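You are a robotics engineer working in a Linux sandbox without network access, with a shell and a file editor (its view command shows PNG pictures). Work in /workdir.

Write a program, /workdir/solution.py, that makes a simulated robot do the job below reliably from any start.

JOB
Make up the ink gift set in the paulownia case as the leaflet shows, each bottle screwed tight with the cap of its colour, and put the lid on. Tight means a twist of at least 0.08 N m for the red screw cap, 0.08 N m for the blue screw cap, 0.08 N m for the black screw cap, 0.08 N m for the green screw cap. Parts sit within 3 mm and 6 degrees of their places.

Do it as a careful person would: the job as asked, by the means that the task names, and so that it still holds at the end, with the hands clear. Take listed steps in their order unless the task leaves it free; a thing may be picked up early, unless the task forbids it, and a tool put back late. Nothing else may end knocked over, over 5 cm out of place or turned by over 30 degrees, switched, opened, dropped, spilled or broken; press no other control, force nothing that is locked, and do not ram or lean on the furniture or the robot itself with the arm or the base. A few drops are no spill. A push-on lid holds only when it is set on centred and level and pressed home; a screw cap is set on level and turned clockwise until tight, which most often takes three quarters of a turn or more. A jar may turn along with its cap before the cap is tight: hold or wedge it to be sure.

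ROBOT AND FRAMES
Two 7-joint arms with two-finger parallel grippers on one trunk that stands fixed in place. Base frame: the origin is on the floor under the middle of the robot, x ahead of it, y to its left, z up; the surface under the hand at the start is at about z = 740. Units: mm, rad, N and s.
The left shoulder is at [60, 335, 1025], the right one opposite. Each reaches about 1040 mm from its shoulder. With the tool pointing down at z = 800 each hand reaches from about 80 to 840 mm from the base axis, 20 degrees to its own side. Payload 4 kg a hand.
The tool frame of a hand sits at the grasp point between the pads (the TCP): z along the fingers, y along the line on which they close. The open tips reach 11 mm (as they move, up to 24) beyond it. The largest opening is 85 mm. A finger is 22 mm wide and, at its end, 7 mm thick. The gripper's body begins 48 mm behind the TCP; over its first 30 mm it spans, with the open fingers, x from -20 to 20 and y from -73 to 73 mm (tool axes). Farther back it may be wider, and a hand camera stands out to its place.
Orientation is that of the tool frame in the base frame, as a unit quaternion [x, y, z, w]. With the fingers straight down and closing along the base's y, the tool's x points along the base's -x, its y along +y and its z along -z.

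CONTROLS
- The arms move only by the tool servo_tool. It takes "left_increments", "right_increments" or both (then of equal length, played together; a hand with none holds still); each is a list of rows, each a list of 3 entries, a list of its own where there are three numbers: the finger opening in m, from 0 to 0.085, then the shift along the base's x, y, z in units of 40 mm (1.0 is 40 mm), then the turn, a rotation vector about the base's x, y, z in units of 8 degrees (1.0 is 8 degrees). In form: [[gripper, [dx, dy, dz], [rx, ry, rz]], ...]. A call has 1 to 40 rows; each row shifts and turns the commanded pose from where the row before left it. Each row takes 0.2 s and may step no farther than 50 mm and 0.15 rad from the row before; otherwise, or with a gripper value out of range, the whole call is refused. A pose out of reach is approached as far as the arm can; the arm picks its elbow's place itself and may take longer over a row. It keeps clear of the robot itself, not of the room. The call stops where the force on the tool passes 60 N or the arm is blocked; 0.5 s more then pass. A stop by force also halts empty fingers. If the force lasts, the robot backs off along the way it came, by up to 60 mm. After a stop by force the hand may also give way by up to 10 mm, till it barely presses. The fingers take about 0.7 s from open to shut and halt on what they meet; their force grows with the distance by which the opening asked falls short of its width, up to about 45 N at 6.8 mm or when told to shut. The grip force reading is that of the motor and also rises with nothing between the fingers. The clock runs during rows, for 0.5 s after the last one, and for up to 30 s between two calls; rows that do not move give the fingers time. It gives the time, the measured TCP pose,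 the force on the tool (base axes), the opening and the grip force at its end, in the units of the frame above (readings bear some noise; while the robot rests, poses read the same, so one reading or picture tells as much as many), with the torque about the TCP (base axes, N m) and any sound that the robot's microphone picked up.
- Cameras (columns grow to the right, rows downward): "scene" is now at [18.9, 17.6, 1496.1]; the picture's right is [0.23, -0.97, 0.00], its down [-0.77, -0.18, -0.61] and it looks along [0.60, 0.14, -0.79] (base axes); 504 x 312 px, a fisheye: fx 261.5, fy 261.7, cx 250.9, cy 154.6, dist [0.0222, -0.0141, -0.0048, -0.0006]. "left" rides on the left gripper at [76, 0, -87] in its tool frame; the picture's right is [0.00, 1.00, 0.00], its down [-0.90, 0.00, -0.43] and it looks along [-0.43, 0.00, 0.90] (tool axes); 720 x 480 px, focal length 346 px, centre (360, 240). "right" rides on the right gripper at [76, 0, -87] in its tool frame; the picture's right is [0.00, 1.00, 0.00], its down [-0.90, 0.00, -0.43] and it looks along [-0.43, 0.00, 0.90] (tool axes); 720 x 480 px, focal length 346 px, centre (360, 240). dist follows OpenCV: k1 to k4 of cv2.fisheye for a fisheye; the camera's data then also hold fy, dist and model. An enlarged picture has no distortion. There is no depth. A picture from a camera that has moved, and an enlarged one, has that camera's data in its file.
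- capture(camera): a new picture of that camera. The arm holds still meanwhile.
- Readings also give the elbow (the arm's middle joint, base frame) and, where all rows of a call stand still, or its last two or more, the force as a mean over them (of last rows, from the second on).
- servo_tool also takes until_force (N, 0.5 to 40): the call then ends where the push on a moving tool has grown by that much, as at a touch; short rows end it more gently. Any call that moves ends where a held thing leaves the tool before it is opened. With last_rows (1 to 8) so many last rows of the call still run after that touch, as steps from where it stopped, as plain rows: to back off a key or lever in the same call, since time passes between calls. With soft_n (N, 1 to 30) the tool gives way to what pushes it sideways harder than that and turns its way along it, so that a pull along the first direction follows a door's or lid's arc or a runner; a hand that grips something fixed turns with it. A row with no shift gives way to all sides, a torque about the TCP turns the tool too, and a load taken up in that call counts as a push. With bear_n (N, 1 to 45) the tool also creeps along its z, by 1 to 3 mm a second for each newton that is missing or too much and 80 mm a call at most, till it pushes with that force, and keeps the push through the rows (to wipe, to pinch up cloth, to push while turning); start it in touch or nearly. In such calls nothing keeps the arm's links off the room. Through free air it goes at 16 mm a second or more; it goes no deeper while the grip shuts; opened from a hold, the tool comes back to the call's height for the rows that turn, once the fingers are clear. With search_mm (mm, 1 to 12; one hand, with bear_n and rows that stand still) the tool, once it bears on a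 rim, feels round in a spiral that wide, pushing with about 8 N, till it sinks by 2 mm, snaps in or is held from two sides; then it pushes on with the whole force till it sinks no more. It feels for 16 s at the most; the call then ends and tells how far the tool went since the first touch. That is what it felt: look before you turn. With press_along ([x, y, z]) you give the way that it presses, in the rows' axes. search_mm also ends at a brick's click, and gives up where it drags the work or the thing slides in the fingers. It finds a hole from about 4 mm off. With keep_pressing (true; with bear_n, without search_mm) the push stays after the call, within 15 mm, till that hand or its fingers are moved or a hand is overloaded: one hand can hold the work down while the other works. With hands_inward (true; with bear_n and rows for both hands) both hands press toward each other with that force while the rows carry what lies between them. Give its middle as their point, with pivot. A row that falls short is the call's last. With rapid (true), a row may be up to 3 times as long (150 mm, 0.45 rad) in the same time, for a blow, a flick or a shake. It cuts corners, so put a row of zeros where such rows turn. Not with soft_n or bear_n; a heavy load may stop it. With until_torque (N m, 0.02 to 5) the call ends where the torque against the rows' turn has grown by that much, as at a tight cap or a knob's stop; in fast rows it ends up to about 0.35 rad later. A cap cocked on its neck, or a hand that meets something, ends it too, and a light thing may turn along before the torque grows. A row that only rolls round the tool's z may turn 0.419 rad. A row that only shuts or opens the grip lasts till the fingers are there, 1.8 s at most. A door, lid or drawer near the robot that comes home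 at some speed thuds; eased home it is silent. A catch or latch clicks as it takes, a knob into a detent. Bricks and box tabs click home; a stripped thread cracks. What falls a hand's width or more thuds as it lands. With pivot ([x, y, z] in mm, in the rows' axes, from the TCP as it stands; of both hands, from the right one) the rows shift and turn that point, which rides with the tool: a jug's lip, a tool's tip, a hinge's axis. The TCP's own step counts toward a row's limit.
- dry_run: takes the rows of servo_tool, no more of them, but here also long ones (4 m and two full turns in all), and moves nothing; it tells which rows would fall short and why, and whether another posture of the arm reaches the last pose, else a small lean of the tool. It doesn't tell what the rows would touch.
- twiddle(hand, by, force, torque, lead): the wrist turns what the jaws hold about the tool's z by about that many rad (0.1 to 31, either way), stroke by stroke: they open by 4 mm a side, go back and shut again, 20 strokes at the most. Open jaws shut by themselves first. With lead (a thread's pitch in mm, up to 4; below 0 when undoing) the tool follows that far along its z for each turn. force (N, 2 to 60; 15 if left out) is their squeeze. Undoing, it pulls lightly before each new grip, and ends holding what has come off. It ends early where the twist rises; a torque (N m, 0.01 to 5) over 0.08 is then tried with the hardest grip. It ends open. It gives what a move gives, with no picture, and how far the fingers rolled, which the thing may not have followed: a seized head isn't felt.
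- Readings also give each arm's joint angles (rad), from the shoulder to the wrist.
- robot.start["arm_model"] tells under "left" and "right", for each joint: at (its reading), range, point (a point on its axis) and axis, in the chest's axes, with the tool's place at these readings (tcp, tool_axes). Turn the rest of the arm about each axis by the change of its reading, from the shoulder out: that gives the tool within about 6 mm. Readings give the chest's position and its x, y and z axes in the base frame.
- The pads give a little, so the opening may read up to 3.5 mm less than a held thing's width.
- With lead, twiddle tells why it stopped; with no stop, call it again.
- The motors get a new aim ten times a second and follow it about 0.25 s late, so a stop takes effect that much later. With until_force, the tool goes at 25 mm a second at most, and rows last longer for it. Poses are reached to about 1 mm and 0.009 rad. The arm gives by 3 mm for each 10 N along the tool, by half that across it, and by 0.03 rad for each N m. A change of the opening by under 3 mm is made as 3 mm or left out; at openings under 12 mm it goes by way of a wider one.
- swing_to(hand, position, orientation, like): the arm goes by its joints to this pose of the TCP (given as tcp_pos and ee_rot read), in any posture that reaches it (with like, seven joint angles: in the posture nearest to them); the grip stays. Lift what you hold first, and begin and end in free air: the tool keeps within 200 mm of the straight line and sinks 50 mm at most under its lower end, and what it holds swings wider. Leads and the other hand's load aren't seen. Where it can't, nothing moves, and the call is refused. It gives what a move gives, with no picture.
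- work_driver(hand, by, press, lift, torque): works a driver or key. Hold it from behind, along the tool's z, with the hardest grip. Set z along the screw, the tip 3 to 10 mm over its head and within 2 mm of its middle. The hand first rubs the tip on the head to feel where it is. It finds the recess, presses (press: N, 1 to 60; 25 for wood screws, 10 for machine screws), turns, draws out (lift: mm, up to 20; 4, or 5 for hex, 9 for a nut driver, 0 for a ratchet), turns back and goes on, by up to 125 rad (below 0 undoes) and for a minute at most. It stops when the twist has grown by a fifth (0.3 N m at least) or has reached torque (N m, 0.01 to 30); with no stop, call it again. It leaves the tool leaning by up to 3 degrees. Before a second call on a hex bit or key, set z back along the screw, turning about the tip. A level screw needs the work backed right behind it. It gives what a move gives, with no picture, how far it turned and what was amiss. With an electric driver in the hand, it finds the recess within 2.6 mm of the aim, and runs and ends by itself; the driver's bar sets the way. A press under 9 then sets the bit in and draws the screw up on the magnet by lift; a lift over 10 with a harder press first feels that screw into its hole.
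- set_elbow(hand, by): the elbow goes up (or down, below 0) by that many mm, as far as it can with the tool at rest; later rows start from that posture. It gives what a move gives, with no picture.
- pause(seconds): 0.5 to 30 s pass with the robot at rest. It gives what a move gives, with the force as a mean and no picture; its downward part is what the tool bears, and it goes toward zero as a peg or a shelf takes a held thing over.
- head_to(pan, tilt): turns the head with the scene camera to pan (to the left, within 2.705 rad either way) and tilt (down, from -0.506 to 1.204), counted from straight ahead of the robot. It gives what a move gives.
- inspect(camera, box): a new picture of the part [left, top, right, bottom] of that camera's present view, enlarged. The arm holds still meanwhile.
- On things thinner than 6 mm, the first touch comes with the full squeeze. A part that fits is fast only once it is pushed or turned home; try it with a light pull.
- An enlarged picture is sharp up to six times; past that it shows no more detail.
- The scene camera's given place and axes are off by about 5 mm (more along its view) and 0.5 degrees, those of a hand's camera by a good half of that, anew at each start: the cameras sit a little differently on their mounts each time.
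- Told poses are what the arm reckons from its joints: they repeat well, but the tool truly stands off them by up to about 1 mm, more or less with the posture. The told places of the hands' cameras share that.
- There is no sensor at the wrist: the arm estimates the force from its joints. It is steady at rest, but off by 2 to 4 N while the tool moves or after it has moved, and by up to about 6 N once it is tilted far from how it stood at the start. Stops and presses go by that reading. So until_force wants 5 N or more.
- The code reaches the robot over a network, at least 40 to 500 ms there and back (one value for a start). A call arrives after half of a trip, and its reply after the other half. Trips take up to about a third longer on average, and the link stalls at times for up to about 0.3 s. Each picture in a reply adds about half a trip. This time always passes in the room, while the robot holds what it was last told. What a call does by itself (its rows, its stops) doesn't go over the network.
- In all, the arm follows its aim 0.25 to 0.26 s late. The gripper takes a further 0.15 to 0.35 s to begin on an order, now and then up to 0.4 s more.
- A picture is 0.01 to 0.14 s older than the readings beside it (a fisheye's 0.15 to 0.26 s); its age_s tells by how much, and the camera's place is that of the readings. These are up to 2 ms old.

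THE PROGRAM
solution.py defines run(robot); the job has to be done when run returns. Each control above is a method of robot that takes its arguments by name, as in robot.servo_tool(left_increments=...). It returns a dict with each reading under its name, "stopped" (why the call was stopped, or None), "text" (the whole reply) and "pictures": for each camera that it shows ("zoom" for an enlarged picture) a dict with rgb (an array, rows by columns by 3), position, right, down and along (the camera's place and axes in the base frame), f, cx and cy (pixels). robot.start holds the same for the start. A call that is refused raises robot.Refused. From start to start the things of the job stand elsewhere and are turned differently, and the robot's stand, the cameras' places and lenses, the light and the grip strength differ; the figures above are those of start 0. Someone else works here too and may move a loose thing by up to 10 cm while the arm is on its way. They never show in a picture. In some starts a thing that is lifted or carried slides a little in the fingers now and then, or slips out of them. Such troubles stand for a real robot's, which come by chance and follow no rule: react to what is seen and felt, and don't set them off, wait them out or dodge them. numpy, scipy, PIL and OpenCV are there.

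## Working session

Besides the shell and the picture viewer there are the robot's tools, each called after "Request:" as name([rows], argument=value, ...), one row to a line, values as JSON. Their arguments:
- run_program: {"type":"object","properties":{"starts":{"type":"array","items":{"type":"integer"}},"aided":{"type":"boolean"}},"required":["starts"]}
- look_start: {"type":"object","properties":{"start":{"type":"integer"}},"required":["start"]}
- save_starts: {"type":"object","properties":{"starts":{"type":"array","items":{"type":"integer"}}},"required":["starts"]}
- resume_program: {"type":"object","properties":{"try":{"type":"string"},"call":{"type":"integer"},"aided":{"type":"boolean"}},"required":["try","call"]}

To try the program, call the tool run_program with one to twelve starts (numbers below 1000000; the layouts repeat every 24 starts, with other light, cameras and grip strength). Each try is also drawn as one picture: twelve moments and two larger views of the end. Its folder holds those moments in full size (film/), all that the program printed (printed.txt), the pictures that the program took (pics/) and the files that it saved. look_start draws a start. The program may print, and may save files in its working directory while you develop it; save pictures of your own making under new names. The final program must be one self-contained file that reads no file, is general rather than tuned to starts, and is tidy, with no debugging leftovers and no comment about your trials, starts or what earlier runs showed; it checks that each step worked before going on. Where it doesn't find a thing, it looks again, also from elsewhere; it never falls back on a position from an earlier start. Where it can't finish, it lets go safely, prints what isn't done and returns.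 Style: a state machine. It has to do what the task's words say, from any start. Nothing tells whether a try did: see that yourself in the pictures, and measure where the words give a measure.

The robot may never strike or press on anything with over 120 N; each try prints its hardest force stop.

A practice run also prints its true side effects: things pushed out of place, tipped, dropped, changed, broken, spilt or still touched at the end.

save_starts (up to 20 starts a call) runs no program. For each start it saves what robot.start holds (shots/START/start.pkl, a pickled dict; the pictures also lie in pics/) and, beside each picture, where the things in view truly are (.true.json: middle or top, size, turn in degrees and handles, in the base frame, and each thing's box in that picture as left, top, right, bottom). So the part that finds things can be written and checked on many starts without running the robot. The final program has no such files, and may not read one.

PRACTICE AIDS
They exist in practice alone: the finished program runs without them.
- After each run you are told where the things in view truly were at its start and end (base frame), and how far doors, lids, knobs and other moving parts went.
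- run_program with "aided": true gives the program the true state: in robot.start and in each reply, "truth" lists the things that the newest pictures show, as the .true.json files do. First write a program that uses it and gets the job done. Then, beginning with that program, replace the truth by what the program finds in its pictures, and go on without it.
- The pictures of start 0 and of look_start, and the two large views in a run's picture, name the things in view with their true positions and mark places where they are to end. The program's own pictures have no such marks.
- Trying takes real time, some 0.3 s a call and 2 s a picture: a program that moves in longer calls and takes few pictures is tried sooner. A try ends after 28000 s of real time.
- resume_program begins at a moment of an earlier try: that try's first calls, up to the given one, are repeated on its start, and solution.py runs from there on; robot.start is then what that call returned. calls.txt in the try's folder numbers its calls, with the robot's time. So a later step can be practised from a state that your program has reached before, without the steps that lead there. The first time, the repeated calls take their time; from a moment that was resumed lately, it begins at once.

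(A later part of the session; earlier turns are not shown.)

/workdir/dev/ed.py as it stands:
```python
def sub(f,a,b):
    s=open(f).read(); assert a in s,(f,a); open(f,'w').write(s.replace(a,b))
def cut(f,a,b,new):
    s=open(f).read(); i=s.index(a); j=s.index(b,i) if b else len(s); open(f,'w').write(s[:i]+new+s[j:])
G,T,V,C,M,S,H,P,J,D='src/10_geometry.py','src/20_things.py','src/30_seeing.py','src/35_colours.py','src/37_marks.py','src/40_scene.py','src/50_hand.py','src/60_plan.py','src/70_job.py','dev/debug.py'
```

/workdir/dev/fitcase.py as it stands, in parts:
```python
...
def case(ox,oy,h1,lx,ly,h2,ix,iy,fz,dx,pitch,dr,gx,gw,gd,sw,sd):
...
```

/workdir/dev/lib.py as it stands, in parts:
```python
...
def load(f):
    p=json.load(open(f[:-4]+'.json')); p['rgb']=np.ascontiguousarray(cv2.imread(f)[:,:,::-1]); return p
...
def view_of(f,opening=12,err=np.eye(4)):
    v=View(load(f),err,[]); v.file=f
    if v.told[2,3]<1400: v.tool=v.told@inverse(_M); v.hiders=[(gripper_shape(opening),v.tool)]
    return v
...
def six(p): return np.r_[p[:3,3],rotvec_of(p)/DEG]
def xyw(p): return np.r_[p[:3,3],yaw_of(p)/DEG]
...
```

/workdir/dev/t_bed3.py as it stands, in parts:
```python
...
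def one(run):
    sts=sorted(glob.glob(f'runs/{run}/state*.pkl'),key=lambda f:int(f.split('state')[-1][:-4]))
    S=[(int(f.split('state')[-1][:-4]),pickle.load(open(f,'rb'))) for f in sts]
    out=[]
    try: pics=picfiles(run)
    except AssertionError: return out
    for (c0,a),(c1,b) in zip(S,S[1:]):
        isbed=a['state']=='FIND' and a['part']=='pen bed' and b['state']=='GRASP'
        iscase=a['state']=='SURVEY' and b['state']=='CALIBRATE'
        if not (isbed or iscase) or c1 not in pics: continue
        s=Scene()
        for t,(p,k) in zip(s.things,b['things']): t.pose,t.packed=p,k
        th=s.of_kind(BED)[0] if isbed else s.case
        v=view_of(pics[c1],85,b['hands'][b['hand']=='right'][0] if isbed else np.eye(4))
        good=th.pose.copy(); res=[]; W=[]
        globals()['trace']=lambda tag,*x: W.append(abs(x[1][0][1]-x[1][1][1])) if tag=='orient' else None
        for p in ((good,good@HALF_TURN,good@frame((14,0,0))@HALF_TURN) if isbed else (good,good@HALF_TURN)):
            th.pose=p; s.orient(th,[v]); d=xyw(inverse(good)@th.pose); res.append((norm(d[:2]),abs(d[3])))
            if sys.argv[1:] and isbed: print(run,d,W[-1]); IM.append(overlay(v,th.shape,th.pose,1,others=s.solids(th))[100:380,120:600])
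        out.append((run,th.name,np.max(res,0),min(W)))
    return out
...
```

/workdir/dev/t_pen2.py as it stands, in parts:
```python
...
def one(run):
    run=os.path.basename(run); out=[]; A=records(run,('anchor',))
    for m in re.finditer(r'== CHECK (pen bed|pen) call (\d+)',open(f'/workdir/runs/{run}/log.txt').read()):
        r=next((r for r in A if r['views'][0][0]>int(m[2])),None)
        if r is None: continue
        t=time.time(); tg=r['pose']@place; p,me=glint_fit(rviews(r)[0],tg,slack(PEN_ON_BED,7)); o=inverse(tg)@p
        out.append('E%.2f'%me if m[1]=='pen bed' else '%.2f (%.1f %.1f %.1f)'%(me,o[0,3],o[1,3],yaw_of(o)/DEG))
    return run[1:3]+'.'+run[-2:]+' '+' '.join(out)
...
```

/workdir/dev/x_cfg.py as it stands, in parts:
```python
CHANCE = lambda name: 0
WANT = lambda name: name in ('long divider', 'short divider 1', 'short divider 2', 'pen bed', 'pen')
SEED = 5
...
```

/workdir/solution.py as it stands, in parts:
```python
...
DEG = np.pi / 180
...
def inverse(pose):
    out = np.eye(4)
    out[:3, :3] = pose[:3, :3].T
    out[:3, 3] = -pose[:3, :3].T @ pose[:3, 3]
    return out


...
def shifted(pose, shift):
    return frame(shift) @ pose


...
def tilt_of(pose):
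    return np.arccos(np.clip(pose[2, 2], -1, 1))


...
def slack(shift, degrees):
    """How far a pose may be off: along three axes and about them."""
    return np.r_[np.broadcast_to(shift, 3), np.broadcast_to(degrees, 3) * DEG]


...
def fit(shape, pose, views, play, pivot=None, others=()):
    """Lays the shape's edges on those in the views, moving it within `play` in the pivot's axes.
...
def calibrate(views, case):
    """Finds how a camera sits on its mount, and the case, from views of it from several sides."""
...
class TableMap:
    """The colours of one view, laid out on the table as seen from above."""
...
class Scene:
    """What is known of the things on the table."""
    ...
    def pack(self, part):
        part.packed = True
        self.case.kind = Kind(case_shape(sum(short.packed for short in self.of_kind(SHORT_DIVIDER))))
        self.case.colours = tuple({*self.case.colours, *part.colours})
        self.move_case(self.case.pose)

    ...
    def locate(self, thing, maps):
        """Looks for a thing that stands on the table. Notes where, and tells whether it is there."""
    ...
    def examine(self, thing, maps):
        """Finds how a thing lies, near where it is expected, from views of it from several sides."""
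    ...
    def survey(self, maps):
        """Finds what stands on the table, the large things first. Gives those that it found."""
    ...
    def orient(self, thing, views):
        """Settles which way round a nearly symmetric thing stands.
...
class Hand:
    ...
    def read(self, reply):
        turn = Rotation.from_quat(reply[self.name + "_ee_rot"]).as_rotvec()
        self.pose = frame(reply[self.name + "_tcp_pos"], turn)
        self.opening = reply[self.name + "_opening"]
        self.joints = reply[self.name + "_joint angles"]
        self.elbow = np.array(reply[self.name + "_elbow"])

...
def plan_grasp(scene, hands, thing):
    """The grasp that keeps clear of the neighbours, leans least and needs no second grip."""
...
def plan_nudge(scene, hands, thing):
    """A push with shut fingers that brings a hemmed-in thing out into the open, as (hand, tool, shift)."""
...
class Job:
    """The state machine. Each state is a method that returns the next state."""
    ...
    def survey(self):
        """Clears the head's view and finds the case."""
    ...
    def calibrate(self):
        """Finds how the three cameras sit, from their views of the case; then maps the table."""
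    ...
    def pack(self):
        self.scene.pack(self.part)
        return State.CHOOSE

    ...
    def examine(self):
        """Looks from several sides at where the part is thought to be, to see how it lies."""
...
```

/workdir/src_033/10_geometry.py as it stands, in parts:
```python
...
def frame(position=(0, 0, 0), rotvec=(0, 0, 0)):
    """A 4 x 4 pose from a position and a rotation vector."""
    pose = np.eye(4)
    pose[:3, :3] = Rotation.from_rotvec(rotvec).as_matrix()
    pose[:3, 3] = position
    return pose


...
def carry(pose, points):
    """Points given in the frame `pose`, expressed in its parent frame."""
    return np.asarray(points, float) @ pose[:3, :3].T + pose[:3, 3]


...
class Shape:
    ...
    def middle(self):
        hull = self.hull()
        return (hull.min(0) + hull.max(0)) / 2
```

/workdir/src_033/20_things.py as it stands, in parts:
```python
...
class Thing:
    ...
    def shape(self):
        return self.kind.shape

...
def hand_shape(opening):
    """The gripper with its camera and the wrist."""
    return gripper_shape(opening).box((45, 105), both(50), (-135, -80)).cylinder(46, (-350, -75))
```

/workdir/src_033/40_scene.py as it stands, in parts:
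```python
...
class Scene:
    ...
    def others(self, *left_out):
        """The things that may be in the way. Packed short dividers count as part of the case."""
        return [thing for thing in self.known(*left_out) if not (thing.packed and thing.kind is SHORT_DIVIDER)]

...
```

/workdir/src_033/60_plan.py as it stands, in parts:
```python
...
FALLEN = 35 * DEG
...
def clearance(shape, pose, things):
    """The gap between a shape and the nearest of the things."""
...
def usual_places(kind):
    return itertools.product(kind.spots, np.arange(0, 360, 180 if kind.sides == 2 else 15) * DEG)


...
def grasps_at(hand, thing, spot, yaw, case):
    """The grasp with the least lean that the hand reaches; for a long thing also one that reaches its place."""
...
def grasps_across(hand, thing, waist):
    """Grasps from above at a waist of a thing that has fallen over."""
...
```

View /workdir/view/a.jpg

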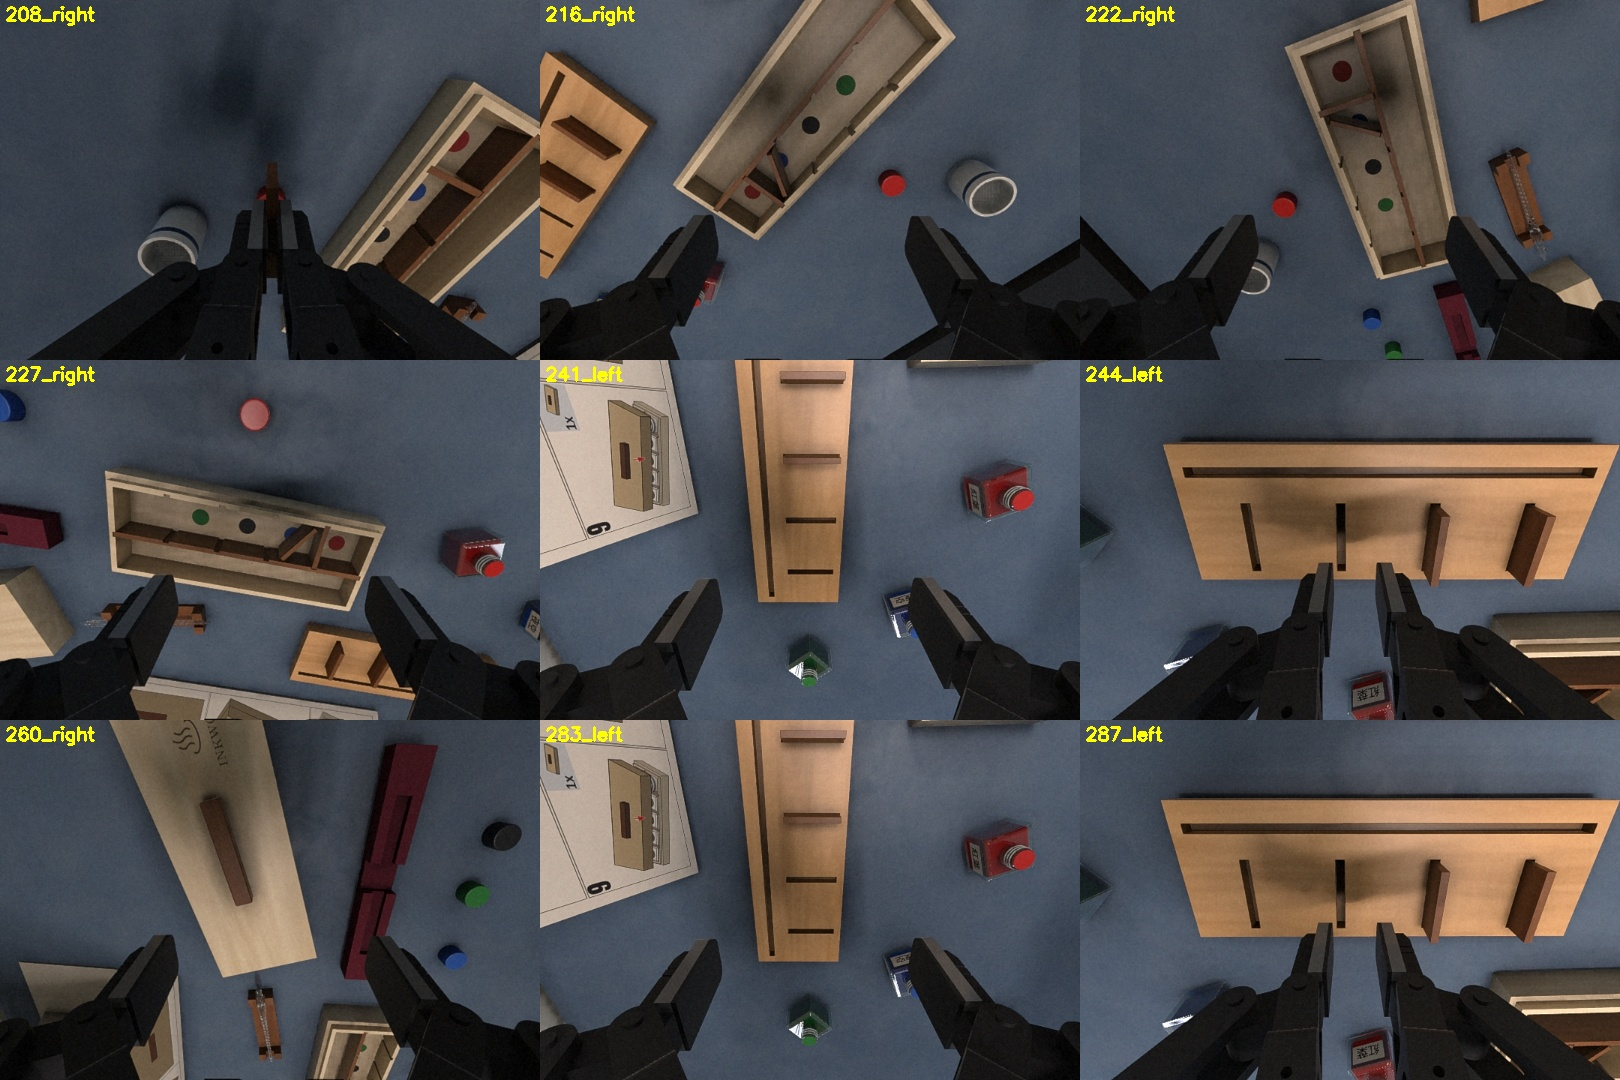

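```bash
cd /workdir; export OMP_NUM_THREADS=1 OPENBLAS_NUM_THREADS=1; sed -n 1,236p src/50_hand.py; cat dev/t_plan.py | head -20
```

```text
# ---------------------------------------------------------------- the arms

DOWN = frame(rotvec=(0, np.pi, 0))
WRIST = np.array([0.0, 0.0, -309.4])
UPPER_ARM, FOREARM, REACH = 420.8, 314.4, 722.0
ELBOW_PLAY = 0.35
STROKE = 346 * DEG
PARK = np.array([340.0, 480.0, 1040.0])
ROW_SHIFT, ROW_TURN, CALL_ROWS = 44.0, 0.14, 40


def pointing_down(position, yaw):
    """A tool pose with the fingers down; at yaw 0 the camera is on the robot's side."""
    return upright(*position, yaw) @ DOWN


def heading(tool):
    return yaw_of(tool @ DOWN)


def lean_of(tool):
    """The rotation vector that leans the tool out of the vertical."""
    return rotvec_of(tool @ inverse(pointing_down((0, 0, 0), heading(tool))))


def between(start, end, share):
    pose = frame(rotvec=share * rotvec_of(end @ inverse(start))) @ start
    pose[:3, 3] = start[:3, 3] + share * (end[:3, 3] - start[:3, 3])
    return pose


def paced(poses, pace, turn=ROW_TURN):
    """One pose for each row along a path, starting and ending gently."""
    costs = [max(norm(b[:3, 3] - a[:3, 3]) / pace, norm(rotvec_of(b @ inverse(a))) / turn, 1e-6)
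             for a, b in zip(poses, poses[1:])]
    marks = np.r_[0, np.cumsum(costs)]
    ease = 0.35 if pace > 12 else 1.0
    for count in itertools.count(1):
        rank = np.minimum(np.arange(count), np.arange(count)[::-1])
        steps = np.minimum(1.0, ease * (rank + 1))
        if steps.sum() >= marks[-1]:
            break
    spots = np.interp(np.cumsum(steps) / steps.sum() * marks[-1], marks, np.arange(len(poses)))
    legs = np.minimum(spots.astype(int), len(poses) - 2)
    return [between(poses[leg], poses[leg + 1], spot - leg) for leg, spot in zip(legs, spots)]


class Slip(Exception):
    """What the hand held has left the fingers."""


class Blocked(Exception):
    """A move through what should be free air was stopped."""


class CaseMoved(Exception):
    """The case isn't where it was."""


class Hand:
    """One arm with its gripper and camera."""

    def __init__(self, robot, name):
        self.robot, self.name = robot, name
        self.side = 1 if name == "left" else -1
        self.shoulder = np.array([60.0, 335.0 * self.side, 1025.0])
        self.camera_error = np.eye(4)
        self.read(robot.start)
        self.aim, self.grip, self.width = self.pose.copy(), 85.0, 0.0
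        self.loaded = self.parked = False
        self.other = None

    def read(self, reply):
        turn = Rotation.from_quat(reply[self.name + "_ee_rot"]).as_rotvec()
        self.pose = frame(reply[self.name + "_tcp_pos"], turn)
        self.opening = reply[self.name + "_opening"]
        self.joints = reply[self.name + "_joint angles"]
        self.elbow = np.array(reply[self.name + "_elbow"])

    def solids(self):
        """The hand, the forearm and the upper arm as (shape, pose)."""
        solids = [(hand_shape(self.opening), self.pose)]
        for end in (carry(self.pose, WRIST), self.shoulder):
            turn = Rotation.align_vectors([end - self.elbow], [UP])[0].as_rotvec()
            solids.append((Shape().cylinder(65, (-60, norm(end - self.elbow) + 50)), frame(self.elbow, turn)))
        return solids

    def overreach(self, tool):
        """By how much the wrist would lie beyond the stretched arm."""
        return norm(carry(tool, WRIST) - self.shoulder) - REACH

    def inward(self, point):
        return unit((self.shoulder - point) * (1, 1, 0))

    def pulled_in(self, tool):
        """The pose, moved toward the shoulder as far as the reach demands."""
        for _ in range(4):
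            tool = shifted(tool, self.inward(carry(tool, WRIST)) * max(0.0, self.overreach(tool)))
        return tool

    def bearing(self, tool):
        away = -self.inward(carry(tool, WRIST))
        return np.arctan2(away[1], away[0])

    def posture(self, tool):
        """The joint angles that reach the pose with the elbow on top."""
        away, bearing = carry(tool, WRIST) - self.shoulder, self.bearing(tool)
        elbow = np.arccos(np.clip((away @ away - UPPER_ARM ** 2 - FOREARM ** 2) / (2 * UPPER_ARM * FOREARM), -1, 1))
        lean = np.arccos(unit(away)[2]) - np.angle(UPPER_ARM + FOREARM * np.exp(1j * elbow))
        forearm = upright(0, 0, 0, bearing) @ frame(rotvec=(0, lean + elbow, 0))
        roll, bend, spin = Rotation.from_rotvec(rotvec_of(inverse(forearm) @ tool @ HALF_TURN)).as_euler("ZYZ")
        return np.array([-self.side * bearing, lean, 0, elbow, self.side * roll, bend, self.side * spin])

    def wound_heading(self, tool, last_joint):
        """The tool's heading, counted on from the side that the wrist is wound to."""
        expected = self.bearing(tool) + self.side * (np.pi - last_joint)
        return expected + wrap(heading(tool) - expected)

    def wound_back(self, tool):
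        """The heading from which the hand can turn clockwise the farthest, as seen from above."""
        return self.bearing(tool) + self.side * np.pi + STROKE / 2

    def room_clockwise(self):
        return self.wound_heading(self.aim, self.joints[6]) - self.wound_back(self.aim) + STROKE

    def take_in(self, reply):
        """Reads the reply to a move. Tells whether the move ran to its end."""
        stopped = reply["stopped"] or "stopped in row" in reply["text"]
        for hand in (self, self.other):
            hand.read(reply)
            if stopped:
                hand.aim = hand.pose.copy()
        if self.loaded and ("left the tool" in reply["text"] or self.opening < self.grip + 1.2):
            self.loaded = False
            raise Slip
        return not stopped

    def play(self, poses, **options):
        """Runs through the poses, a row for each. Tells whether all rows were run."""
        for first in range(0, len(poses), CALL_ROWS):
            rows = []
            for pose in poses[first:first + CALL_ROWS]:
                shift = np.round(pose[:3, 3] - self.aim[:3, 3], 1)
                turn = rotvec_of(pose @ inverse(self.aim))
                rows.append([self.grip / 1000, (shift / 40).tolist(), (turn / (8 * DEG)).tolist()])
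                self.aim = frame(self.aim[:3, 3] + shift, rotvec_of(pose))
            reply = self.robot.servo_tool(**{self.name + "_increments": rows}, **options)
            trace("play", self, len(rows), options, reply)
            if not self.take_in(reply):
                return False
        return True

    def swing(self, goal, last_joint=None):
        """Goes to the goal by the joints, and ends with the elbow on top."""
        like = self.posture(goal)
        if last_joint is not None:
            like[6] = np.clip(last_joint + wrap(like[6] - last_joint), -STROKE / 2, STROKE / 2)
        reply = self.robot.swing_to(hand=self.name, position=goal[:3, 3].tolist(), like=like.tolist(),
                                    orientation=Rotation.from_rotvec(rotvec_of(goal)).as_quat().tolist())
        trace("swing", self, reply)
        self.aim, self.parked = goal, False
        if not self.take_in(reply):
            raise Blocked

    def move(self, *poses, pace=ROW_SHIFT, rest=0, **options):
        path = paced([self.aim, *poses], pace)
        return self.play(path + path[-1:] * rest, **options)

    def move_exactly(self, goal, pace=12):
        """Moves through free air and corrects what is left of the error."""
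        self.move(goal, pace=pace, rest=2)
        for _ in range(2):
            shift, turn = self.pose[:3, 3] - goal[:3, 3], rotvec_of(self.pose @ inverse(goal))
            shift, turn = shift * (np.abs(shift) > 0.7), turn * (np.abs(turn) > 0.35 * DEG)
            if shift.any() or turn.any():
                self.aim = shifted(turned(goal, turn, goal[:3, 3]), shift)
                self.move(goal, pace=pace, rest=2)

    def make_up_error(self):
        """Lets the next move make up for how far the tool is sideways off its aim."""
        self.aim = shifted(self.pose, (self.aim[2, 3] - self.pose[2, 3]) * UP)

    def look(self):
        hiders = [(gripper_shape(self.opening), self.pose), *self.other.solids()[:0 if self.other.parked else 1]]
        return View(self.robot.capture(camera=self.name)["pictures"][self.name], self.camera_error, hiders)

    def close_on(self, width):
        """Shuts the fingers. Tells whether they hold a thing of that width."""
        self.width, self.grip = width, max(0.0, width - 7)
        self.play([self.aim])
        self.loaded = -3.5 < self.opening - width < 2.5
        return self.loaded

    def let_go(self, opening, retreat=25):
        self.grip, self.loaded = min(opening, 85.0), False
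        self.play([self.aim])
        self.move(self.aim @ frame((0, 0, -retreat)), pace=12)

    def route(self, goal, height):
        """Up to the height, across with the wrist kept within its range, and down to the goal."""
        yaws = self.wound_heading(self.aim, self.joints[6]), self.wound_heading(goal, self.posture(goal)[6])
        ends = [np.r_[pose[:2, 3], max(height, pose[2, 3])] for pose in (self.aim, goal)]
        leans = lean_of(self.aim), lean_of(goal)
        poses = []
        for share in np.linspace(0, 1, 25):
            place, yaw, lean = (a + share * (b - a) for a, b in (ends, yaws, leans))
            poses.append(self.pulled_in(turned(pointing_down(place, yaw), lean, place)))
        return [*poses, goal]

    def follow(self, route, pace=ROW_SHIFT):
        """Runs a route in legs. The elbow wanders as the wrist turns or leans, and is brought back on top."""
        self.parked = False
        winding = np.ptp(np.unwrap([heading(pose) - self.bearing(pose) for pose in route]))
        leaning = max(norm(lean_of(pose)) for pose in route)
        legs = np.array_split(route[:-1], 1 + int(winding / (95 * DEG) + 2.5 * leaning ** 2))
        for leg in legs:
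            through = self.move(*leg, pace=pace)
            if not through:
                break
            self.raise_elbow()
        if not (through and self.move(*route[-2:], pace=pace, rest=1)):
            self.move(shifted(self.aim, 25 * UP), pace=12)
            self.raise_elbow()
            raise Blocked

    def raise_elbow(self):
        if abs(self.joints[2]) > ELBOW_PLAY:
            with contextlib.suppress(self.robot.Refused):
                self.swing(self.pulled_in(shifted(self.aim, 50 * self.joints[2] ** 2 * UP)), self.joints[6])

    def park(self):
        if not self.parked:
            goal = pointing_down(PARK * (1, self.side, 1), self.side * 90 * DEG)
            self.follow(self.route(goal, TABLE + 150))
            self.parked = True

exec(open('/workdir/dev/topview.py').read().split("if __name__")[0])
class R: start=pickle.load(open('/workdir/shots/0/start.pkl','rb'))
job=Job(R); ims=[]
for r in sorted(glob.glob('/workdir/runs/019*'))[:9]:
    r=os.path.basename(r); sc=job.scene=scene_of(r); im=top(sc); t=time.time(); info=[]
    for part in sc.parts:
        if part.kind is PEN: part.pose=sc.rest.pose@PEN_ON_REST
        if part.pose is None: continue
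        g=plan_grasp(sc,job.hands,part); h=job.hand=g.hand; job.part=part; job.hold=g.hold; h.aim=g.tool; h.joints=h.posture(g.tool)
        info.append('%s%s%.0f'%(h.name[0],'' if g.direct else '*',norm(lean_of(g.tool))/DEG))
        job.target=sc.case.pose@part.place
        if part.kind is SHORT_DIVIDER: job.target=shifted(job.target,(-120,0,20))
        if not g.direct: job.target=free_spot(sc,part,part.pose)
        h.follow=lambda route,pace: cv2.polylines(im,[px(np.array(route)[:,:3,3])],False,(200,0,200) if part.kind.sides!=2 else (0,0,255) if part.kind is SHORT_DIVIDER else (200,120,0),1)
        job.travel(job.tool_at(50)); sc.pack(part)
    print(r,round(time.time()-t,1),*info); ims.append(im)
sheet(ims,3,'routes')
```

```bash
cd /workdir; export OMP_NUM_THREADS=1 OPENBLAS_NUM_THREADS=1; cmp solution.py final_033.py && echo "solution = final_033"; cat > dev/replay.py <<'E'
# rebuilds the scene of a clean run from its first pictures
exec(open('/workdir/dev/lib.py').read())
class R0: start=pickle.load(open('/workdir/shots/0/start.pkl','rb'))
def rebuild(run):
    fs=sorted((f for f in glob.glob(f'runs/{run}/pics/*.png') if '/000_' not in f),key=lambda f:int(os.path.basename(f).split('_')[0]))
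    s=Scene(); v=view_of(fs[0]); s.locate(s.case,[TableMap(v)]); s.orient(s.case,[v]); E={}
    E['right'],s.case.pose,_=calibrate([view_of(f,85) for f in fs[1:5]],s.case.pose)
    E['left'],s.case.pose,_=calibrate([view_of(f,85) for f in fs[5:9]],s.case.pose)
    v=view_of(fs[9]); seen,_=fit(s.case.shape,s.case.pose,[v],slack((22,22,8),(.5,.5,1.5)))
    E['zoom']=inverse(v.told)@s.case.pose@inverse(seen)@v.pose
    s.survey([TableMap(view_of(f,err=E['zoom'])) for f in fs[10:13]])
    return s,lambda n,o=85:view_of(f'runs/{run}/pics/{n}.png',o,E[n.split('_')[1]])
E
cat > dev/t_73.py <<'E'
exec(open('/workdir/dev/replay.py').read())
s,V=rebuild('033_start73')
for p in s.parts[:2]: s.pack(p)
d=s.parts[2]; d.pose=shifted(s.case.pose@d.place,(-20,0,50))
def trace(tag,*a):
    if tag=='examine': print(xyw(a[2]),'tilt %.0f'%(tilt_of(a[2])/DEG),'share %.2f weight %.0f merit %.2f'%(a[3],a[4],a[6]))
vs=[V(n) for n in ('216_right','222_right','227_right')]
print(s.examine(d,[TableMap(v) for v in vs]),six(d.pose))
job=Job(R0); print(plan_grasp(s,job.hands,d)); print(plan_nudge(s,job.hands,d))
pickle.dump([(t.pose,t.packed) for t in s.things],open('dev/s73.pkl','wb'))
E
python3 dev/t_73.py
```

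```text
solution = final_033
[532.4   -0.41 773.85 135.24] tilt 165 share 0.81 weight 144 merit 3.73
[532.39  -0.43 774.09 117.04] tilt 175 share 0.75 weight 112 merit 3.48
[527.7   -6.41 744.8  -32.53] tilt 15 share 0.81 weight 149 merit 3.36
[530.3   -2.69 744.09 -32.97] tilt 6 share 0.73 weight 108 merit 3.24
[535.9   -2.35 777.   147.03] tilt 130 share 0.56 weight 40 merit 2.47
[532.43  -0.4  773.78 137.86] tilt 165 share 0.81 weight 141 merit 3.74
[532.36  -0.47 774.23 117.11] tilt 175 share 0.77 weight 119 merit 3.48
[527.7   -6.41 744.81 -32.51] tilt 15 share 0.81 weight 149 merit 3.33
[530.32  -2.42 744.11 -32.88] tilt 5 share 0.74 weight 111 merit 3.25
[535.59  -1.97 777.61 146.82] tilt 132 share 0.57 weight 45 merit 2.48
True [527.59  -6.45 744.86 -13.97   5.75 -32.15]
Grasp(hand=<__main__.Hand object at 0x7f10c2329010>, tool=array([[  0.84,  -0.51,  -0.16, 533.67],
       [ -0.54,  -0.82,  -0.2 ,   1.18],
       [ -0.03,   0.26,  -0.97, 781.51],
       [  0.  ,   0.  ,   0.  ,   1.  ]]), hold=array([[ 1.  , -0.  , -0.  ,  0.  ],
       [-0.  , -1.  ,  0.  ,  0.  ],
       [-0.  ,  0.  , -1.  , 37.92],
       [ 0.  ,  0.  ,  0.  ,  1.  ]]), width=5, depth=np.float64(16.0), direct=True, room=8.0)
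[None, None, None]
```

```bash
cd /workdir; export OMP_NUM_THREADS=1 OPENBLAS_NUM_THREADS=1; cat dev/x_drop.py; cat dev/x_cfg.py; cat > dev/t_tight.py <<'E'
exec(open('/workdir/dev/replay.py').read())
job=Job(R0)
def scene_from(things):
    s=Scene()
    for t,(p,k) in zip(s.things,things): t.pose=p
    for t,(p,k) in zip(s.things,things):
        if k: s.pack(t)
    return s
def cases():
    yield '033_start73',0,'short divider 2',pickle.load(open('dev/s73.pkl','rb'))
    for d in sorted(glob.glob('runs/0[23]*/fits.pkl')):
        run=d.split('/')[1]; seen=set()
        sts=sorted(glob.glob(f'runs/{run}/state*.pkl'),key=lambda f:int(f.split('state')[-1][:-4]))
        L=[l.split() for l in open(f'runs/{run}/log.txt') if l.startswith('==')]
        for a,b in zip(L,L[1:]):
            if a[1]=='NUDGE' and b[1]=='SEARCH':
                c=int(a[a.index('call')+1]); st=pickle.load(open(f'runs/{run}/state{c:03d}.pkl','rb'))
                if st['part'] not in seen: seen.add(st['part']); yield run,c,st['part'],st['things']
if __name__=='__main__':
  for run,c,name,things in cases():
    s=scene_from(things); t=next(p for p in s.parts if p.name==name); t.stand=None
    nb=s.others(t); k=t.kind; fallen=tilt_of(t.pose)>FALLEN
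    us=[g for h in job.hands for sp,y in usual_places(k) if not fallen for g in grasps_at(h,t,sp,y,s.case.pose)]
    mk=[g for h in job.hands for w in k.waists for g in grasps_across(h,t,w)]
    gap=lambda g,room,up=0: clearance(hand_shape(g.width+room),g.tool@frame((0,0,-up)),nb)
    best=lambda gs,room,up=0: round(max([gap(g,room,up) for g in gs],default=-99),1)
    print(run,c,name,carry(inverse(s.case.pose)@t.pose,t.shape.middle()),'tilt %.0f'%(tilt_of(t.pose)/DEG),'usual',best(us,8),best(us,8,8),'make',best(mk,8),best(mk,3),best(mk,3,4))
E
python3 dev/t_tight.py; grep -n "def distance" -A16 src/10_geometry.py
```

```text
# practice only: opens the fingers on the way, to stand in for a slip
_follow0 = Hand.follow; _dropped = collections.Counter()
def _follow1(hand, route, pace=ROW_SHIFT):
    job = _S.get('job')
    if 'rng' not in _S: _S['rng'] = np.random.default_rng(int(abs(hand.robot.start['left_tcp_pos'][0]) * 10) + SEED)
    rng = _S['rng']
    if not (hand.loaded and not _dropped[job.part.name]): return _follow0(hand, route, pace)
    _dropped[job.part.name] += 1
    if rng.random() >= CHANCE(job.part.name): return _follow0(hand, route, pace)
    up = len(paced([hand.aim, route[0]], pace)) - 1
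    poses = paced([hand.aim, *route[:-1]], pace); poses += poses[-1:] * 3
    k = min(int(rng.integers(max(up - 1, 0), len(poses) - 4)), 36); rows = []
    for i, pose in enumerate(poses[:k + 3]):
        shift = np.round(pose[:3, 3] - hand.aim[:3, 3], 1); turn = rotvec_of(pose @ inverse(hand.aim))
        rows.append([(hand.grip if i < k else hand.width + 9) / 1000, (shift / 40).tolist(), (turn / (8 * DEG)).tolist()])
        hand.aim = frame(hand.aim[:3, 3] + shift, rotvec_of(pose))
    hand.loaded = False; hand.grip = hand.width + 9
    r = hand.robot.servo_tool(**{hand.name + '_increments': rows}); hand.take_in(r); trace('text', r)
    raise Slip
Hand.follow = _follow1
_skipped = set()
def _choose(job):
    job.visits.clear(); job.tight = 0
    job.part = next((p for p in job.scene.parts if not p.packed and p.name not in _skipped and WANT(p.name)), None)
    return State.FIND if job.part else State.FINISH
Job.choose = _choose
def _skip(job):
    _say('   SKIPPED'); _skipped.add(job.part.name)
    if job.hold is not None: job.set_down()
    return State.CHOOSE
_finish0, _search0, _examine0 = Job.finish, Job.search, Job.examine
Job.finish = lambda job: _skip(job) if job.part else _finish0(job)
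Job.search = lambda job: _skip(job) if job.visits[State.SEARCH] > 1 or job.part.kind is PEN and not PENOK else _search0(job)
Job.examine = lambda job: _skip(job) if job.visits[State.EXAMINE] > 4 else _examine0(job)
Job.sweep = _skip
SEED = 1; PENOK = True
CHANCE = lambda name: 0
WANT = lambda name: name in ('long divider', 'short divider 1', 'short divider 2', 'pen bed', 'pen')
SEED = 5
_insert0, _pack0, _checkpen0 = Job.insert, Job.pack, Job.check_pen
def _insert(job):
    if job.part.kind is not PEN or not _S.get('spoil'): return _insert0(job)
    _S['spoil'] = 0; rng = _S['rng']; job.visits.clear()
    off = (rng.choice([-1, 1]) * rng.uniform(3, 13), rng.choice([0, 0, 8, 10, -8, -10]), 0); _say('   PEN OFF', np.array(off))
    job.hand.move(shifted(job.tool_at(22), job.target[:3, :3] @ off), pace=4, rest=2)
    return State.RELEASE
def _pack(job):
    if job.part.kind is not PEN or _S.get('round', 0) >= 4: return _pack0(job)
    _say('   PEN ACCEPTED'); _S['round'] = _S.get('round', 0) + 1; _S['spoil'] = 1; job.visits.clear()
    return State.PINCH
def _checkpen(job, view):
    state = _checkpen0(job, view); job.hand.look()
    t = {k: np.array(x['centre']) for x in _S['truth'] or [] for k in ('glass pen', 'bed') if k in x['name']}
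    if len(t) == 2: _say('   PEN TRUE along, aside, up', (t['glass pen'] - t['bed'] - (0, 0, 10))[[1, 0, 2]] * (-1, 1, 1.0), 'bed', t['bed'] * 1.0)
    return state
Job.insert, Job.pack, Job.check_pen = _insert, _pack, _checkpen
033_start73 0 short divider 2 [-46.13 -20.26  19.36] tilt 15 usual 0.4 0.0 make -0.7 -0.4 0.4
026_start38 253 pen [ 8.29 32.1  30.55] tilt 0 usual -5.8 -2.2 make -1.4 -1.3 0.0
179:    def distance(self, points):
180-        """The signed distance of points from the shape."""
181-        excess = [np.maximum(low - points, points - high) for low, high in self.boxes]
182-        excess += [np.stack([norm(points[..., :2]) - radius,
183-                             np.maximum(low - points[..., 2], points[..., 2] - high)], -1)
184-                   for radius, low, high in self.cylinders]
185-        return np.min([norm(np.maximum(e, 0)) + np.minimum(e.max(-1), 0) for e in excess], 0)
186-
187-    def pieces(self):
188-        """For each box and cylinder, points that span it."""
189-        return [*(Shape().ring(radius, low, 16).ring(radius, high, 16).points for radius, low, high in self.cylinders),
190-                *(grid(*box.T) for box in self.boxes)]
191-
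192-    def hull(self):
193-        return np.vstack(self.pieces())
194-
195-    def filling(self, step):Traceback (most recent call last):
  File "/workdir/dev/t_tight.py", line 21, in <module>
    s=scene_from(things); t=next(p for p in s.parts if p.name==name); t.stand=None
                            ~~~~^^^^^^^^^^^^^^^^^^^^^^^^^^^^^^^^^^^^
StopIteration
```

```bash
cd /workdir; export OMP_NUM_THREADS=1 OPENBLAS_NUM_THREADS=1; python3 - <<'E'
exec(open('dev/ed.py').read())
sub('dev/t_tight.py',"if st['part'] not in seen: seen.add(st['part']); yield run,c,st['part'],st['things']","nm=' '.join(a[2:a.index('call')])\n                if nm not in seen: seen.add(nm); yield run,c,nm,st['things']")
E
python3 dev/t_tight.py; echo; for f in runs/02[2-9]*/log.txt; do awk -v r=$(basename $(dirname $f)) '/^==/{l=l" "$2; if($2=="CHOOSE") l=""; p=$3" "$4" "$5} /SKIPPED/{print r, p":", substr(l,length(l)-110)}' $f; done
```

```text
033_start73 0 short divider 2 [-46.13 -20.26  19.36] tilt 15 usual 0.4 0.0 make -0.7 -0.4 0.4
026_start38 253 pen [ 8.29 32.1  30.55] tilt 0 usual -5.8 -2.2 make -1.4 -1.3 0.0
026_start42 369 pen [-37.95  36.02  30.93] tilt 0 usual -6.1 -2.4 make -1.1 -1.2 -1.1
026_start46 188 long divider [-76.58  92.64   2.32] tilt 89 usual -99 -99 make -2.8 -1.6 -0.8
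027_start31 240 short divider 1 [-404.91  132.02   22.85] tilt 0 usual 4.9 12.9 make 1.5 0.5 4.5
030_start28 370 pen [19.92 38.14 30.67] tilt 0 usual -6.3 -2.3 make -0.4 -1.6 -1.2
030_start32 555 pen [-1.49 37.34 31.37] tilt 0 usual -2.9 -2.5 make -0.9 -1.0 -1.0

022_start24 short divider 2:  FIND GRASP PRESENT EXAMINE GRASP EXAMINE GRASP EXAMINE GRASP EXAMINE GRASP EXAMINE
022_start24 pen call 609:  FIND GRASP PRESENT EXAMINE SEARCH
022_start24 black bottle call:  FIND GRASP PRESENT EXAMINE GRASP EXAMINE SEARCH FIND GRASP EXAMINE GRASP EXAMINE SEARCH
022_start25 long divider call:  FIND GRASP PRESENT EXAMINE GRASP EXAMINE GRASP EXAMINE GRASP EXAMINE GRASP EXAMINE
022_start25 short divider 2: IND GRASP HAND_OVER STAGE FIND GRASP EXAMINE GRASP HAND_OVER STAGE FIND GRASP HAND_OVER STAGE FIND GRASP FINISH
022_start25 short divider 4: RASP HAND_OVER PRESENT ALIGN INSERT RELEASE CHECK PRESS CHECK PRESS CHECK PRESS CHECK SEARCH FIND GRASP EXAMINE
022_start25 pen bed call: RESENT ALIGN INSERT PRESENT FIND_CASE PRESENT ALIGN INSERT STAGE FIND GRASP PRESENT ALIGN INSERT PRESENT FINISH
022_start25 pen call 1431:  FIND GRASP PRESENT EXAMINE SEARCH
022_start25 red bottle call: K PRESS CHECK PRESS CHECK PRESS CHECK SEARCH FIND GRASP EXAMINE GRASP PRESENT ALIGN INSERT RELEASE CHECK SEARCH
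022_start25 blue bottle call: PRESENT ALIGN INSERT STAGE FIND GRASP PRESENT ALIGN INSERT PRESENT ALIGN INSERT STAGE FIND GRASP PRESENT FINISH
022_start26 short divider 3: D_OVER STAGE FIND GRASP HAND_OVER STAGE FIND GRASP HAND_OVER STAGE FIND GRASP HAND_OVER STAGE FIND GRASP FINISH
022_start26 pen bed call:  FIND GRASP PRESENT EXAMINE SEARCH FIND SEARCH
022_start26 pen call 499:  FIND GRASP SEARCH
022_start26 red bottle call:  FIND GRASP PRESENT EXAMINE SEARCH FIND SEARCH
022_start26 blue cap call:  FIND GRASP PRESENT ALIGN STAGE FIND GRASP SEARCH FIND GRASP SEARCH
022_start26 cup call 1252: PRESENT ALIGN INSERT STAGE FIND GRASP PRESENT ALIGN INSERT PRESENT ALIGN INSERT STAGE FIND GRASP PRESENT FINISH
022_start26 lid call 1395: ASE FIND_CASE PRESENT ALIGN INSERT FIND_CASE FIND_CASE FIND_CASE FIND_CASE FIND_CASE FIND_CASE FIND_CASE FINISH
022_start26 lid call 1396: D_CASE PRESENT ALIGN INSERT FIND_CASE FIND_CASE FIND_CASE FIND_CASE FIND_CASE FIND_CASE FIND_CASE FINISH FINISH
022_start27 long divider call:  FIND GRASP PRESENT EXAMINE GRASP SEARCH FIND SEARCH
022_start27 short divider 1:  FIND GRASP SEARCH FIND SEARCH
022_start27 short divider 2:  FIND SEARCH FIND SEARCH
022_start27 short divider 3:  FIND GRASP SEARCH EXAMINE SEARCH
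022_start27 short divider 4:  FIND GRASP SEARCH FIND GRASP SEARCH
022_start27 pen bed call:  FIND GRASP PRESENT EXAMINE SEARCH FIND SEARCH
022_start27 pen call 267:  FIND GRASP PRESENT EXAMINE SEARCH
022_start27 lid call 872:  FIND GRASP PRESENT EXAMINE SEARCH EXAMINE SEARCH
022_start28 pen call 412:  FIND GRASP SEARCH
022_start28 lid call 789:  FIND GRASP PRESENT EXAMINE SEARCH EXAMINE SEARCH
022_start29 pen call 413:  FIND GRASP PRESENT EXAMINE SEARCH
022_start29 lid call 954: PRESS CHECK PRESS CHECK PRESS CHECK PRESS CHECK PRESS CHECK PRESS CHECK PRESS CHECK SEARCH EXAMINE GRASP SEARCH
022_start30 pen call 556:  FIND GRASP PRESENT EXAMINE SEARCH
022_start30 black bottle call:  FIND GRASP PRESENT EXAMINE GRASP EXAMINE GRASP EXAMINE GRASP EXAMINE GRASP EXAMINE
022_start30 lid call 1503:  FIND_CASE PRESENT ALIGN INSERT FIND_CASE PRESENT ALIGN INSERT FIND_CASE PRESENT ALIGN FIND_CASE PRESENT FINISH
022_start31 pen call 430:  FIND GRASP PRESENT EXAMINE SEARCH
022_start31 lid call 1034:  FIND GRASP PRESENT EXAMINE SEARCH EXAMINE SEARCH
022_start32 short divider 1: D_OVER STAGE FIND GRASP HAND_OVER STAGE FIND GRASP HAND_OVER STAGE FIND GRASP HAND_OVER STAGE FIND GRASP FINISH
022_start32 pen call 585:  FIND GRASP PRESENT EXAMINE SEARCH
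022_start32 lid call 1300: STAGE EXAMINE GRASP EXAMINE GRASP SEARCH FIND GRASP PRESENT ALIGN INSERT PRESENT ALIGN INSERT STAGE FIND SEARCH
022_start33 short divider 4:  FIND GRASP PRESENT EXAMINE GRASP EXAMINE GRASP EXAMINE GRASP EXAMINE GRASP EXAMINE
022_start33 pen call 595:  FIND GRASP PRESENT EXAMINE SEARCH
022_start33 lid call 1511:  FIND_CASE PRESENT ALIGN INSERT FIND_CASE PRESENT ALIGN INSERT FIND_CASE PRESENT ALIGN FIND_CASE PRESENT FINISH
022_start34 pen bed call:  FIND GRASP PRESENT EXAMINE GRASP HAND_OVER STAGE FIND SEARCH EXAMINE GRASP HAND_OVER STAGE FIND SEARCH
022_start34 pen call 460:  FIND GRASP PRESENT EXAMINE SEARCH
022_start34 black cap call: OVER HAND_OVER HAND_OVER HAND_OVER HAND_OVER HAND_OVER HAND_OVER HAND_OVER HAND_OVER HAND_OVER HAND_OVER FINISH
022_start35 short divider 1: D_OVER STAGE FIND GRASP HAND_OVER STAGE FIND GRASP HAND_OVER STAGE FIND GRASP HAND_OVER STAGE FIND GRASP FINISH
022_start35 short divider 4:  FIND GRASP PRESENT EXAMINE GRASP EXAMINE GRASP EXAMINE GRASP EXAMINE SEARCH FIND GRASP EXAMINE
022_start35 pen call 828:  FIND GRASP PRESENT EXAMINE SEARCH
024_start38 pen bed call:  FIND GRASP PRESENT EXAMINE GRASP EXAMINE GRASP EXAMINE GRASP EXAMINE GRASP EXAMINE
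024_start41 long divider call:  FIND GRASP PRESENT EXAMINE GRASP EXAMINE GRASP EXAMINE GRASP EXAMINE GRASP EXAMINE
024_start41 short divider 4:  FIND GRASP PRESENT EXAMINE GRASP SEARCH FIND GRASP EXAMINE GRASP SEARCH
024_start41 pen call 740:  FIND GRASP PRESENT EXAMINE GRASP EXAMINE GRASP EXAMINE GRASP EXAMINE GRASP EXAMINE
024_start42 long divider call:  FIND GRASP PRESENT EXAMINE GRASP SEARCH FIND GRASP EXAMINE GRASP SEARCH
024_start42 pen call 457: RASP PRESENT EXAMINE GRASP EXAMINE GRASP EXAMINE GRASP PRESENT ALIGN INSERT RELEASE CHECK EXAMINE GRASP EXAMINE
024_start42 black cap call: PRESENT ALIGN INSERT STAGE FIND GRASP PRESENT ALIGN INSERT PRESENT ALIGN INSERT STAGE FIND GRASP PRESENT FINISH
024_start43 pen call 514:  FIND GRASP PRESENT EXAMINE GRASP EXAMINE GRASP EXAMINE GRASP EXAMINE GRASP EXAMINE
024_start43 lid call 1480:  FIND GRASP PRESENT EXAMINE GRASP SEARCH FIND GRASP EXAMINE GRASP SEARCH
024_start44 pen bed call:  FIND GRASP PRESENT EXAMINE GRASP PRESENT ALIGN INSERT EXAMINE GRASP EXAMINE GRASP EXAMINE GRASP EXAMINE
024_start44 pen call 1047: ALIGN INSERT PRESENT ALIGN INSERT PRESENT ALIGN INSERT PRESENT ALIGN INSERT PRESENT ALIGN INSERT PRESENT FINISH
024_start44 blue bottle call:  FIND GRASP PRESENT EXAMINE GRASP EXAMINE GRASP EXAMINE GRASP EXAMINE GRASP EXAMINE
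024_start47 pen call 613:  FIND GRASP PRESENT EXAMINE GRASP EXAMINE GRASP EXAMINE GRASP EXAMINE GRASP EXAMINE
024_start47 black cap call: GE FIND GRASP PRESENT ALIGN INSERT PRESENT ALIGN STAGE FIND GRASP PRESENT ALIGN STAGE FIND GRASP PRESENT FINISH
026_start38 pen call 353: RCH EXAMINE GRASP NUDGE SEARCH EXAMINE GRASP NUDGE SEARCH EXAMINE GRASP NUDGE SEARCH EXAMINE GRASP NUDGE SEARCH
026_start41 pen call 453: E EXAMINE GRASP NUDGE EXAMINE GRASP NUDGE EXAMINE GRASP SEARCH EXAMINE GRASP NUDGE EXAMINE GRASP SEARCH EXAMINE
026_start42 pen call 426:  NUDGE EXAMINE GRASP NUDGE EXAMINE GRASP NUDGE EXAMINE GRASP NUDGE SEARCH EXAMINE SEARCH EXAMINE SEARCH EXAMINE
026_start46 long divider call:  GRASP SEARCH FIND SEARCH EXAMINE GRASP NUDGE EXAMINE GRASP NUDGE SEARCH FIND SEARCH EXAMINE GRASP NUDGE SEARCH
026_start46 pen call 524: DGE EXAMINE GRASP NUDGE EXAMINE GRASP NUDGE EXAMINE GRASP NUDGE EXAMINE GRASP NUDGE EXAMINE GRASP NUDGE EXAMINE
027_start24 pen call 537: CHECK COAX CHECK COAX CHECK COAX CHECK COAX CHECK COAX CHECK COAX CHECK COAX CHECK COAX CHECK COAX CHECK FINISH
027_start24 red cap call:  RELEASE CHECK PRESS UNSCREW STAGE FIND GRASP PRESENT ALIGN INSERT SCREW RELEASE CHECK BRACE CHECK REGRIP SCREW
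027_start25 red cap call:  RELEASE CHECK PRESS UNSCREW STAGE FIND GRASP PRESENT ALIGN INSERT SCREW RELEASE CHECK BRACE CHECK REGRIP SCREW
027_start26 red cap call:  RELEASE CHECK PRESS UNSCREW STAGE FIND GRASP PRESENT ALIGN INSERT SCREW RELEASE CHECK BRACE CHECK REGRIP SCREW
027_start27 pen call 497: CHECK COAX CHECK COAX CHECK COAX CHECK COAX CHECK COAX CHECK COAX CHECK COAX CHECK COAX CHECK COAX CHECK FINISH
027_start27 red cap call:  RELEASE CHECK PRESS UNSCREW STAGE FIND GRASP PRESENT ALIGN INSERT SCREW RELEASE CHECK BRACE CHECK REGRIP SCREW
027_start28 pen call 475: _CASE CHECK COAX CHECK COAX CHECK COAX CHECK COAX CHECK FIND_CASE CHECK COAX CHECK COAX CHECK COAX CHECK FINISH
027_start28 red cap call:  RELEASE CHECK PRESS UNSCREW STAGE FIND GRASP PRESENT ALIGN INSERT SCREW RELEASE CHECK BRACE CHECK REGRIP SCREW
027_start29 red cap call:  RELEASE CHECK PRESS UNSCREW STAGE FIND GRASP PRESENT ALIGN INSERT SCREW RELEASE CHECK BRACE CHECK REGRIP SCREW
027_start30 red cap call:  RELEASE CHECK PRESS UNSCREW STAGE FIND GRASP PRESENT ALIGN INSERT SCREW RELEASE CHECK BRACE CHECK REGRIP SCREW
027_start31 short divider 1: P NUDGE EXAMINE GRASP SEARCH FIND GRASP NUDGE SEARCH EXAMINE GRASP SEARCH FIND GRASP EXAMINE GRASP NUDGE SEARCH
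027_start31 red cap call:  PRESS UNSCREW STAGE FIND GRASP EXAMINE GRASP PRESENT ALIGN INSERT SCREW RELEASE CHECK BRACE CHECK REGRIP SCREW
027_start32 long divider call: ENT EXAMINE GRASP NUDGE EXAMINE GRASP NUDGE EXAMINE GRASP NUDGE EXAMINE GRASP NUDGE EXAMINE GRASP NUDGE EXAMINE
027_start32 pen call 560: CHECK COAX CHECK COAX CHECK COAX CHECK COAX CHECK COAX CHECK COAX CHECK COAX CHECK COAX CHECK COAX CHECK FINISH
027_start32 red cap call: PRESENT ALIGN INSERT STAGE FIND GRASP PRESENT ALIGN INSERT PRESENT ALIGN INSERT STAGE FIND GRASP PRESENT FINISH
027_start33 pen call 559: CHECK COAX CHECK COAX CHECK COAX CHECK COAX CHECK COAX CHECK COAX CHECK COAX CHECK COAX CHECK COAX CHECK FINISH
027_start33 red cap call:  RELEASE CHECK PRESS UNSCREW STAGE FIND GRASP PRESENT ALIGN INSERT SCREW RELEASE CHECK BRACE CHECK REGRIP SCREW
028_start25 pen call 616: CH CHECK PINCH CHECK PINCH CHECK PINCH CHECK PINCH CHECK PINCH CHECK PINCH CHECK PINCH CHECK PINCH CHECK FINISH
028_start27 pen call 461: CH CHECK PINCH CHECK PINCH CHECK PINCH CHECK PINCH CHECK PINCH CHECK PINCH CHECK PINCH CHECK PINCH CHECK FINISH
028_start31 pen call 451: CK PINCH CHECK PINCH CHECK PINCH CHECK PINCH CHECK PINCH CHECK PINCH CHECK PINCH CHECK PINCH CHECK PINCH FINISH
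029_start27 pen call 505: EXAMINE CHECK PINCH EXAMINE CHECK PINCH EXAMINE CHECK PINCH CHECK PINCH EXAMINE CHECK PINCH CHECK PINCH EXAMINE
029_start28 pen call 419: ERT RELEASE CHECK EXAMINE GRASP NUDGE EXAMINE CHECK PINCH CHECK PINCH CHECK EXAMINE GRASP EXAMINE CHECK EXAMINE
029_start29 pen call 541: CH CHECK PINCH CHECK PINCH CHECK PINCH CHECK PINCH CHECK PINCH CHECK PINCH CHECK PINCH CHECK PINCH CHECK FINISH
029_start30 pen call 711: CH CHECK PINCH CHECK PINCH CHECK PINCH CHECK PINCH CHECK PINCH CHECK PINCH CHECK PINCH CHECK PINCH CHECK FINISH
```

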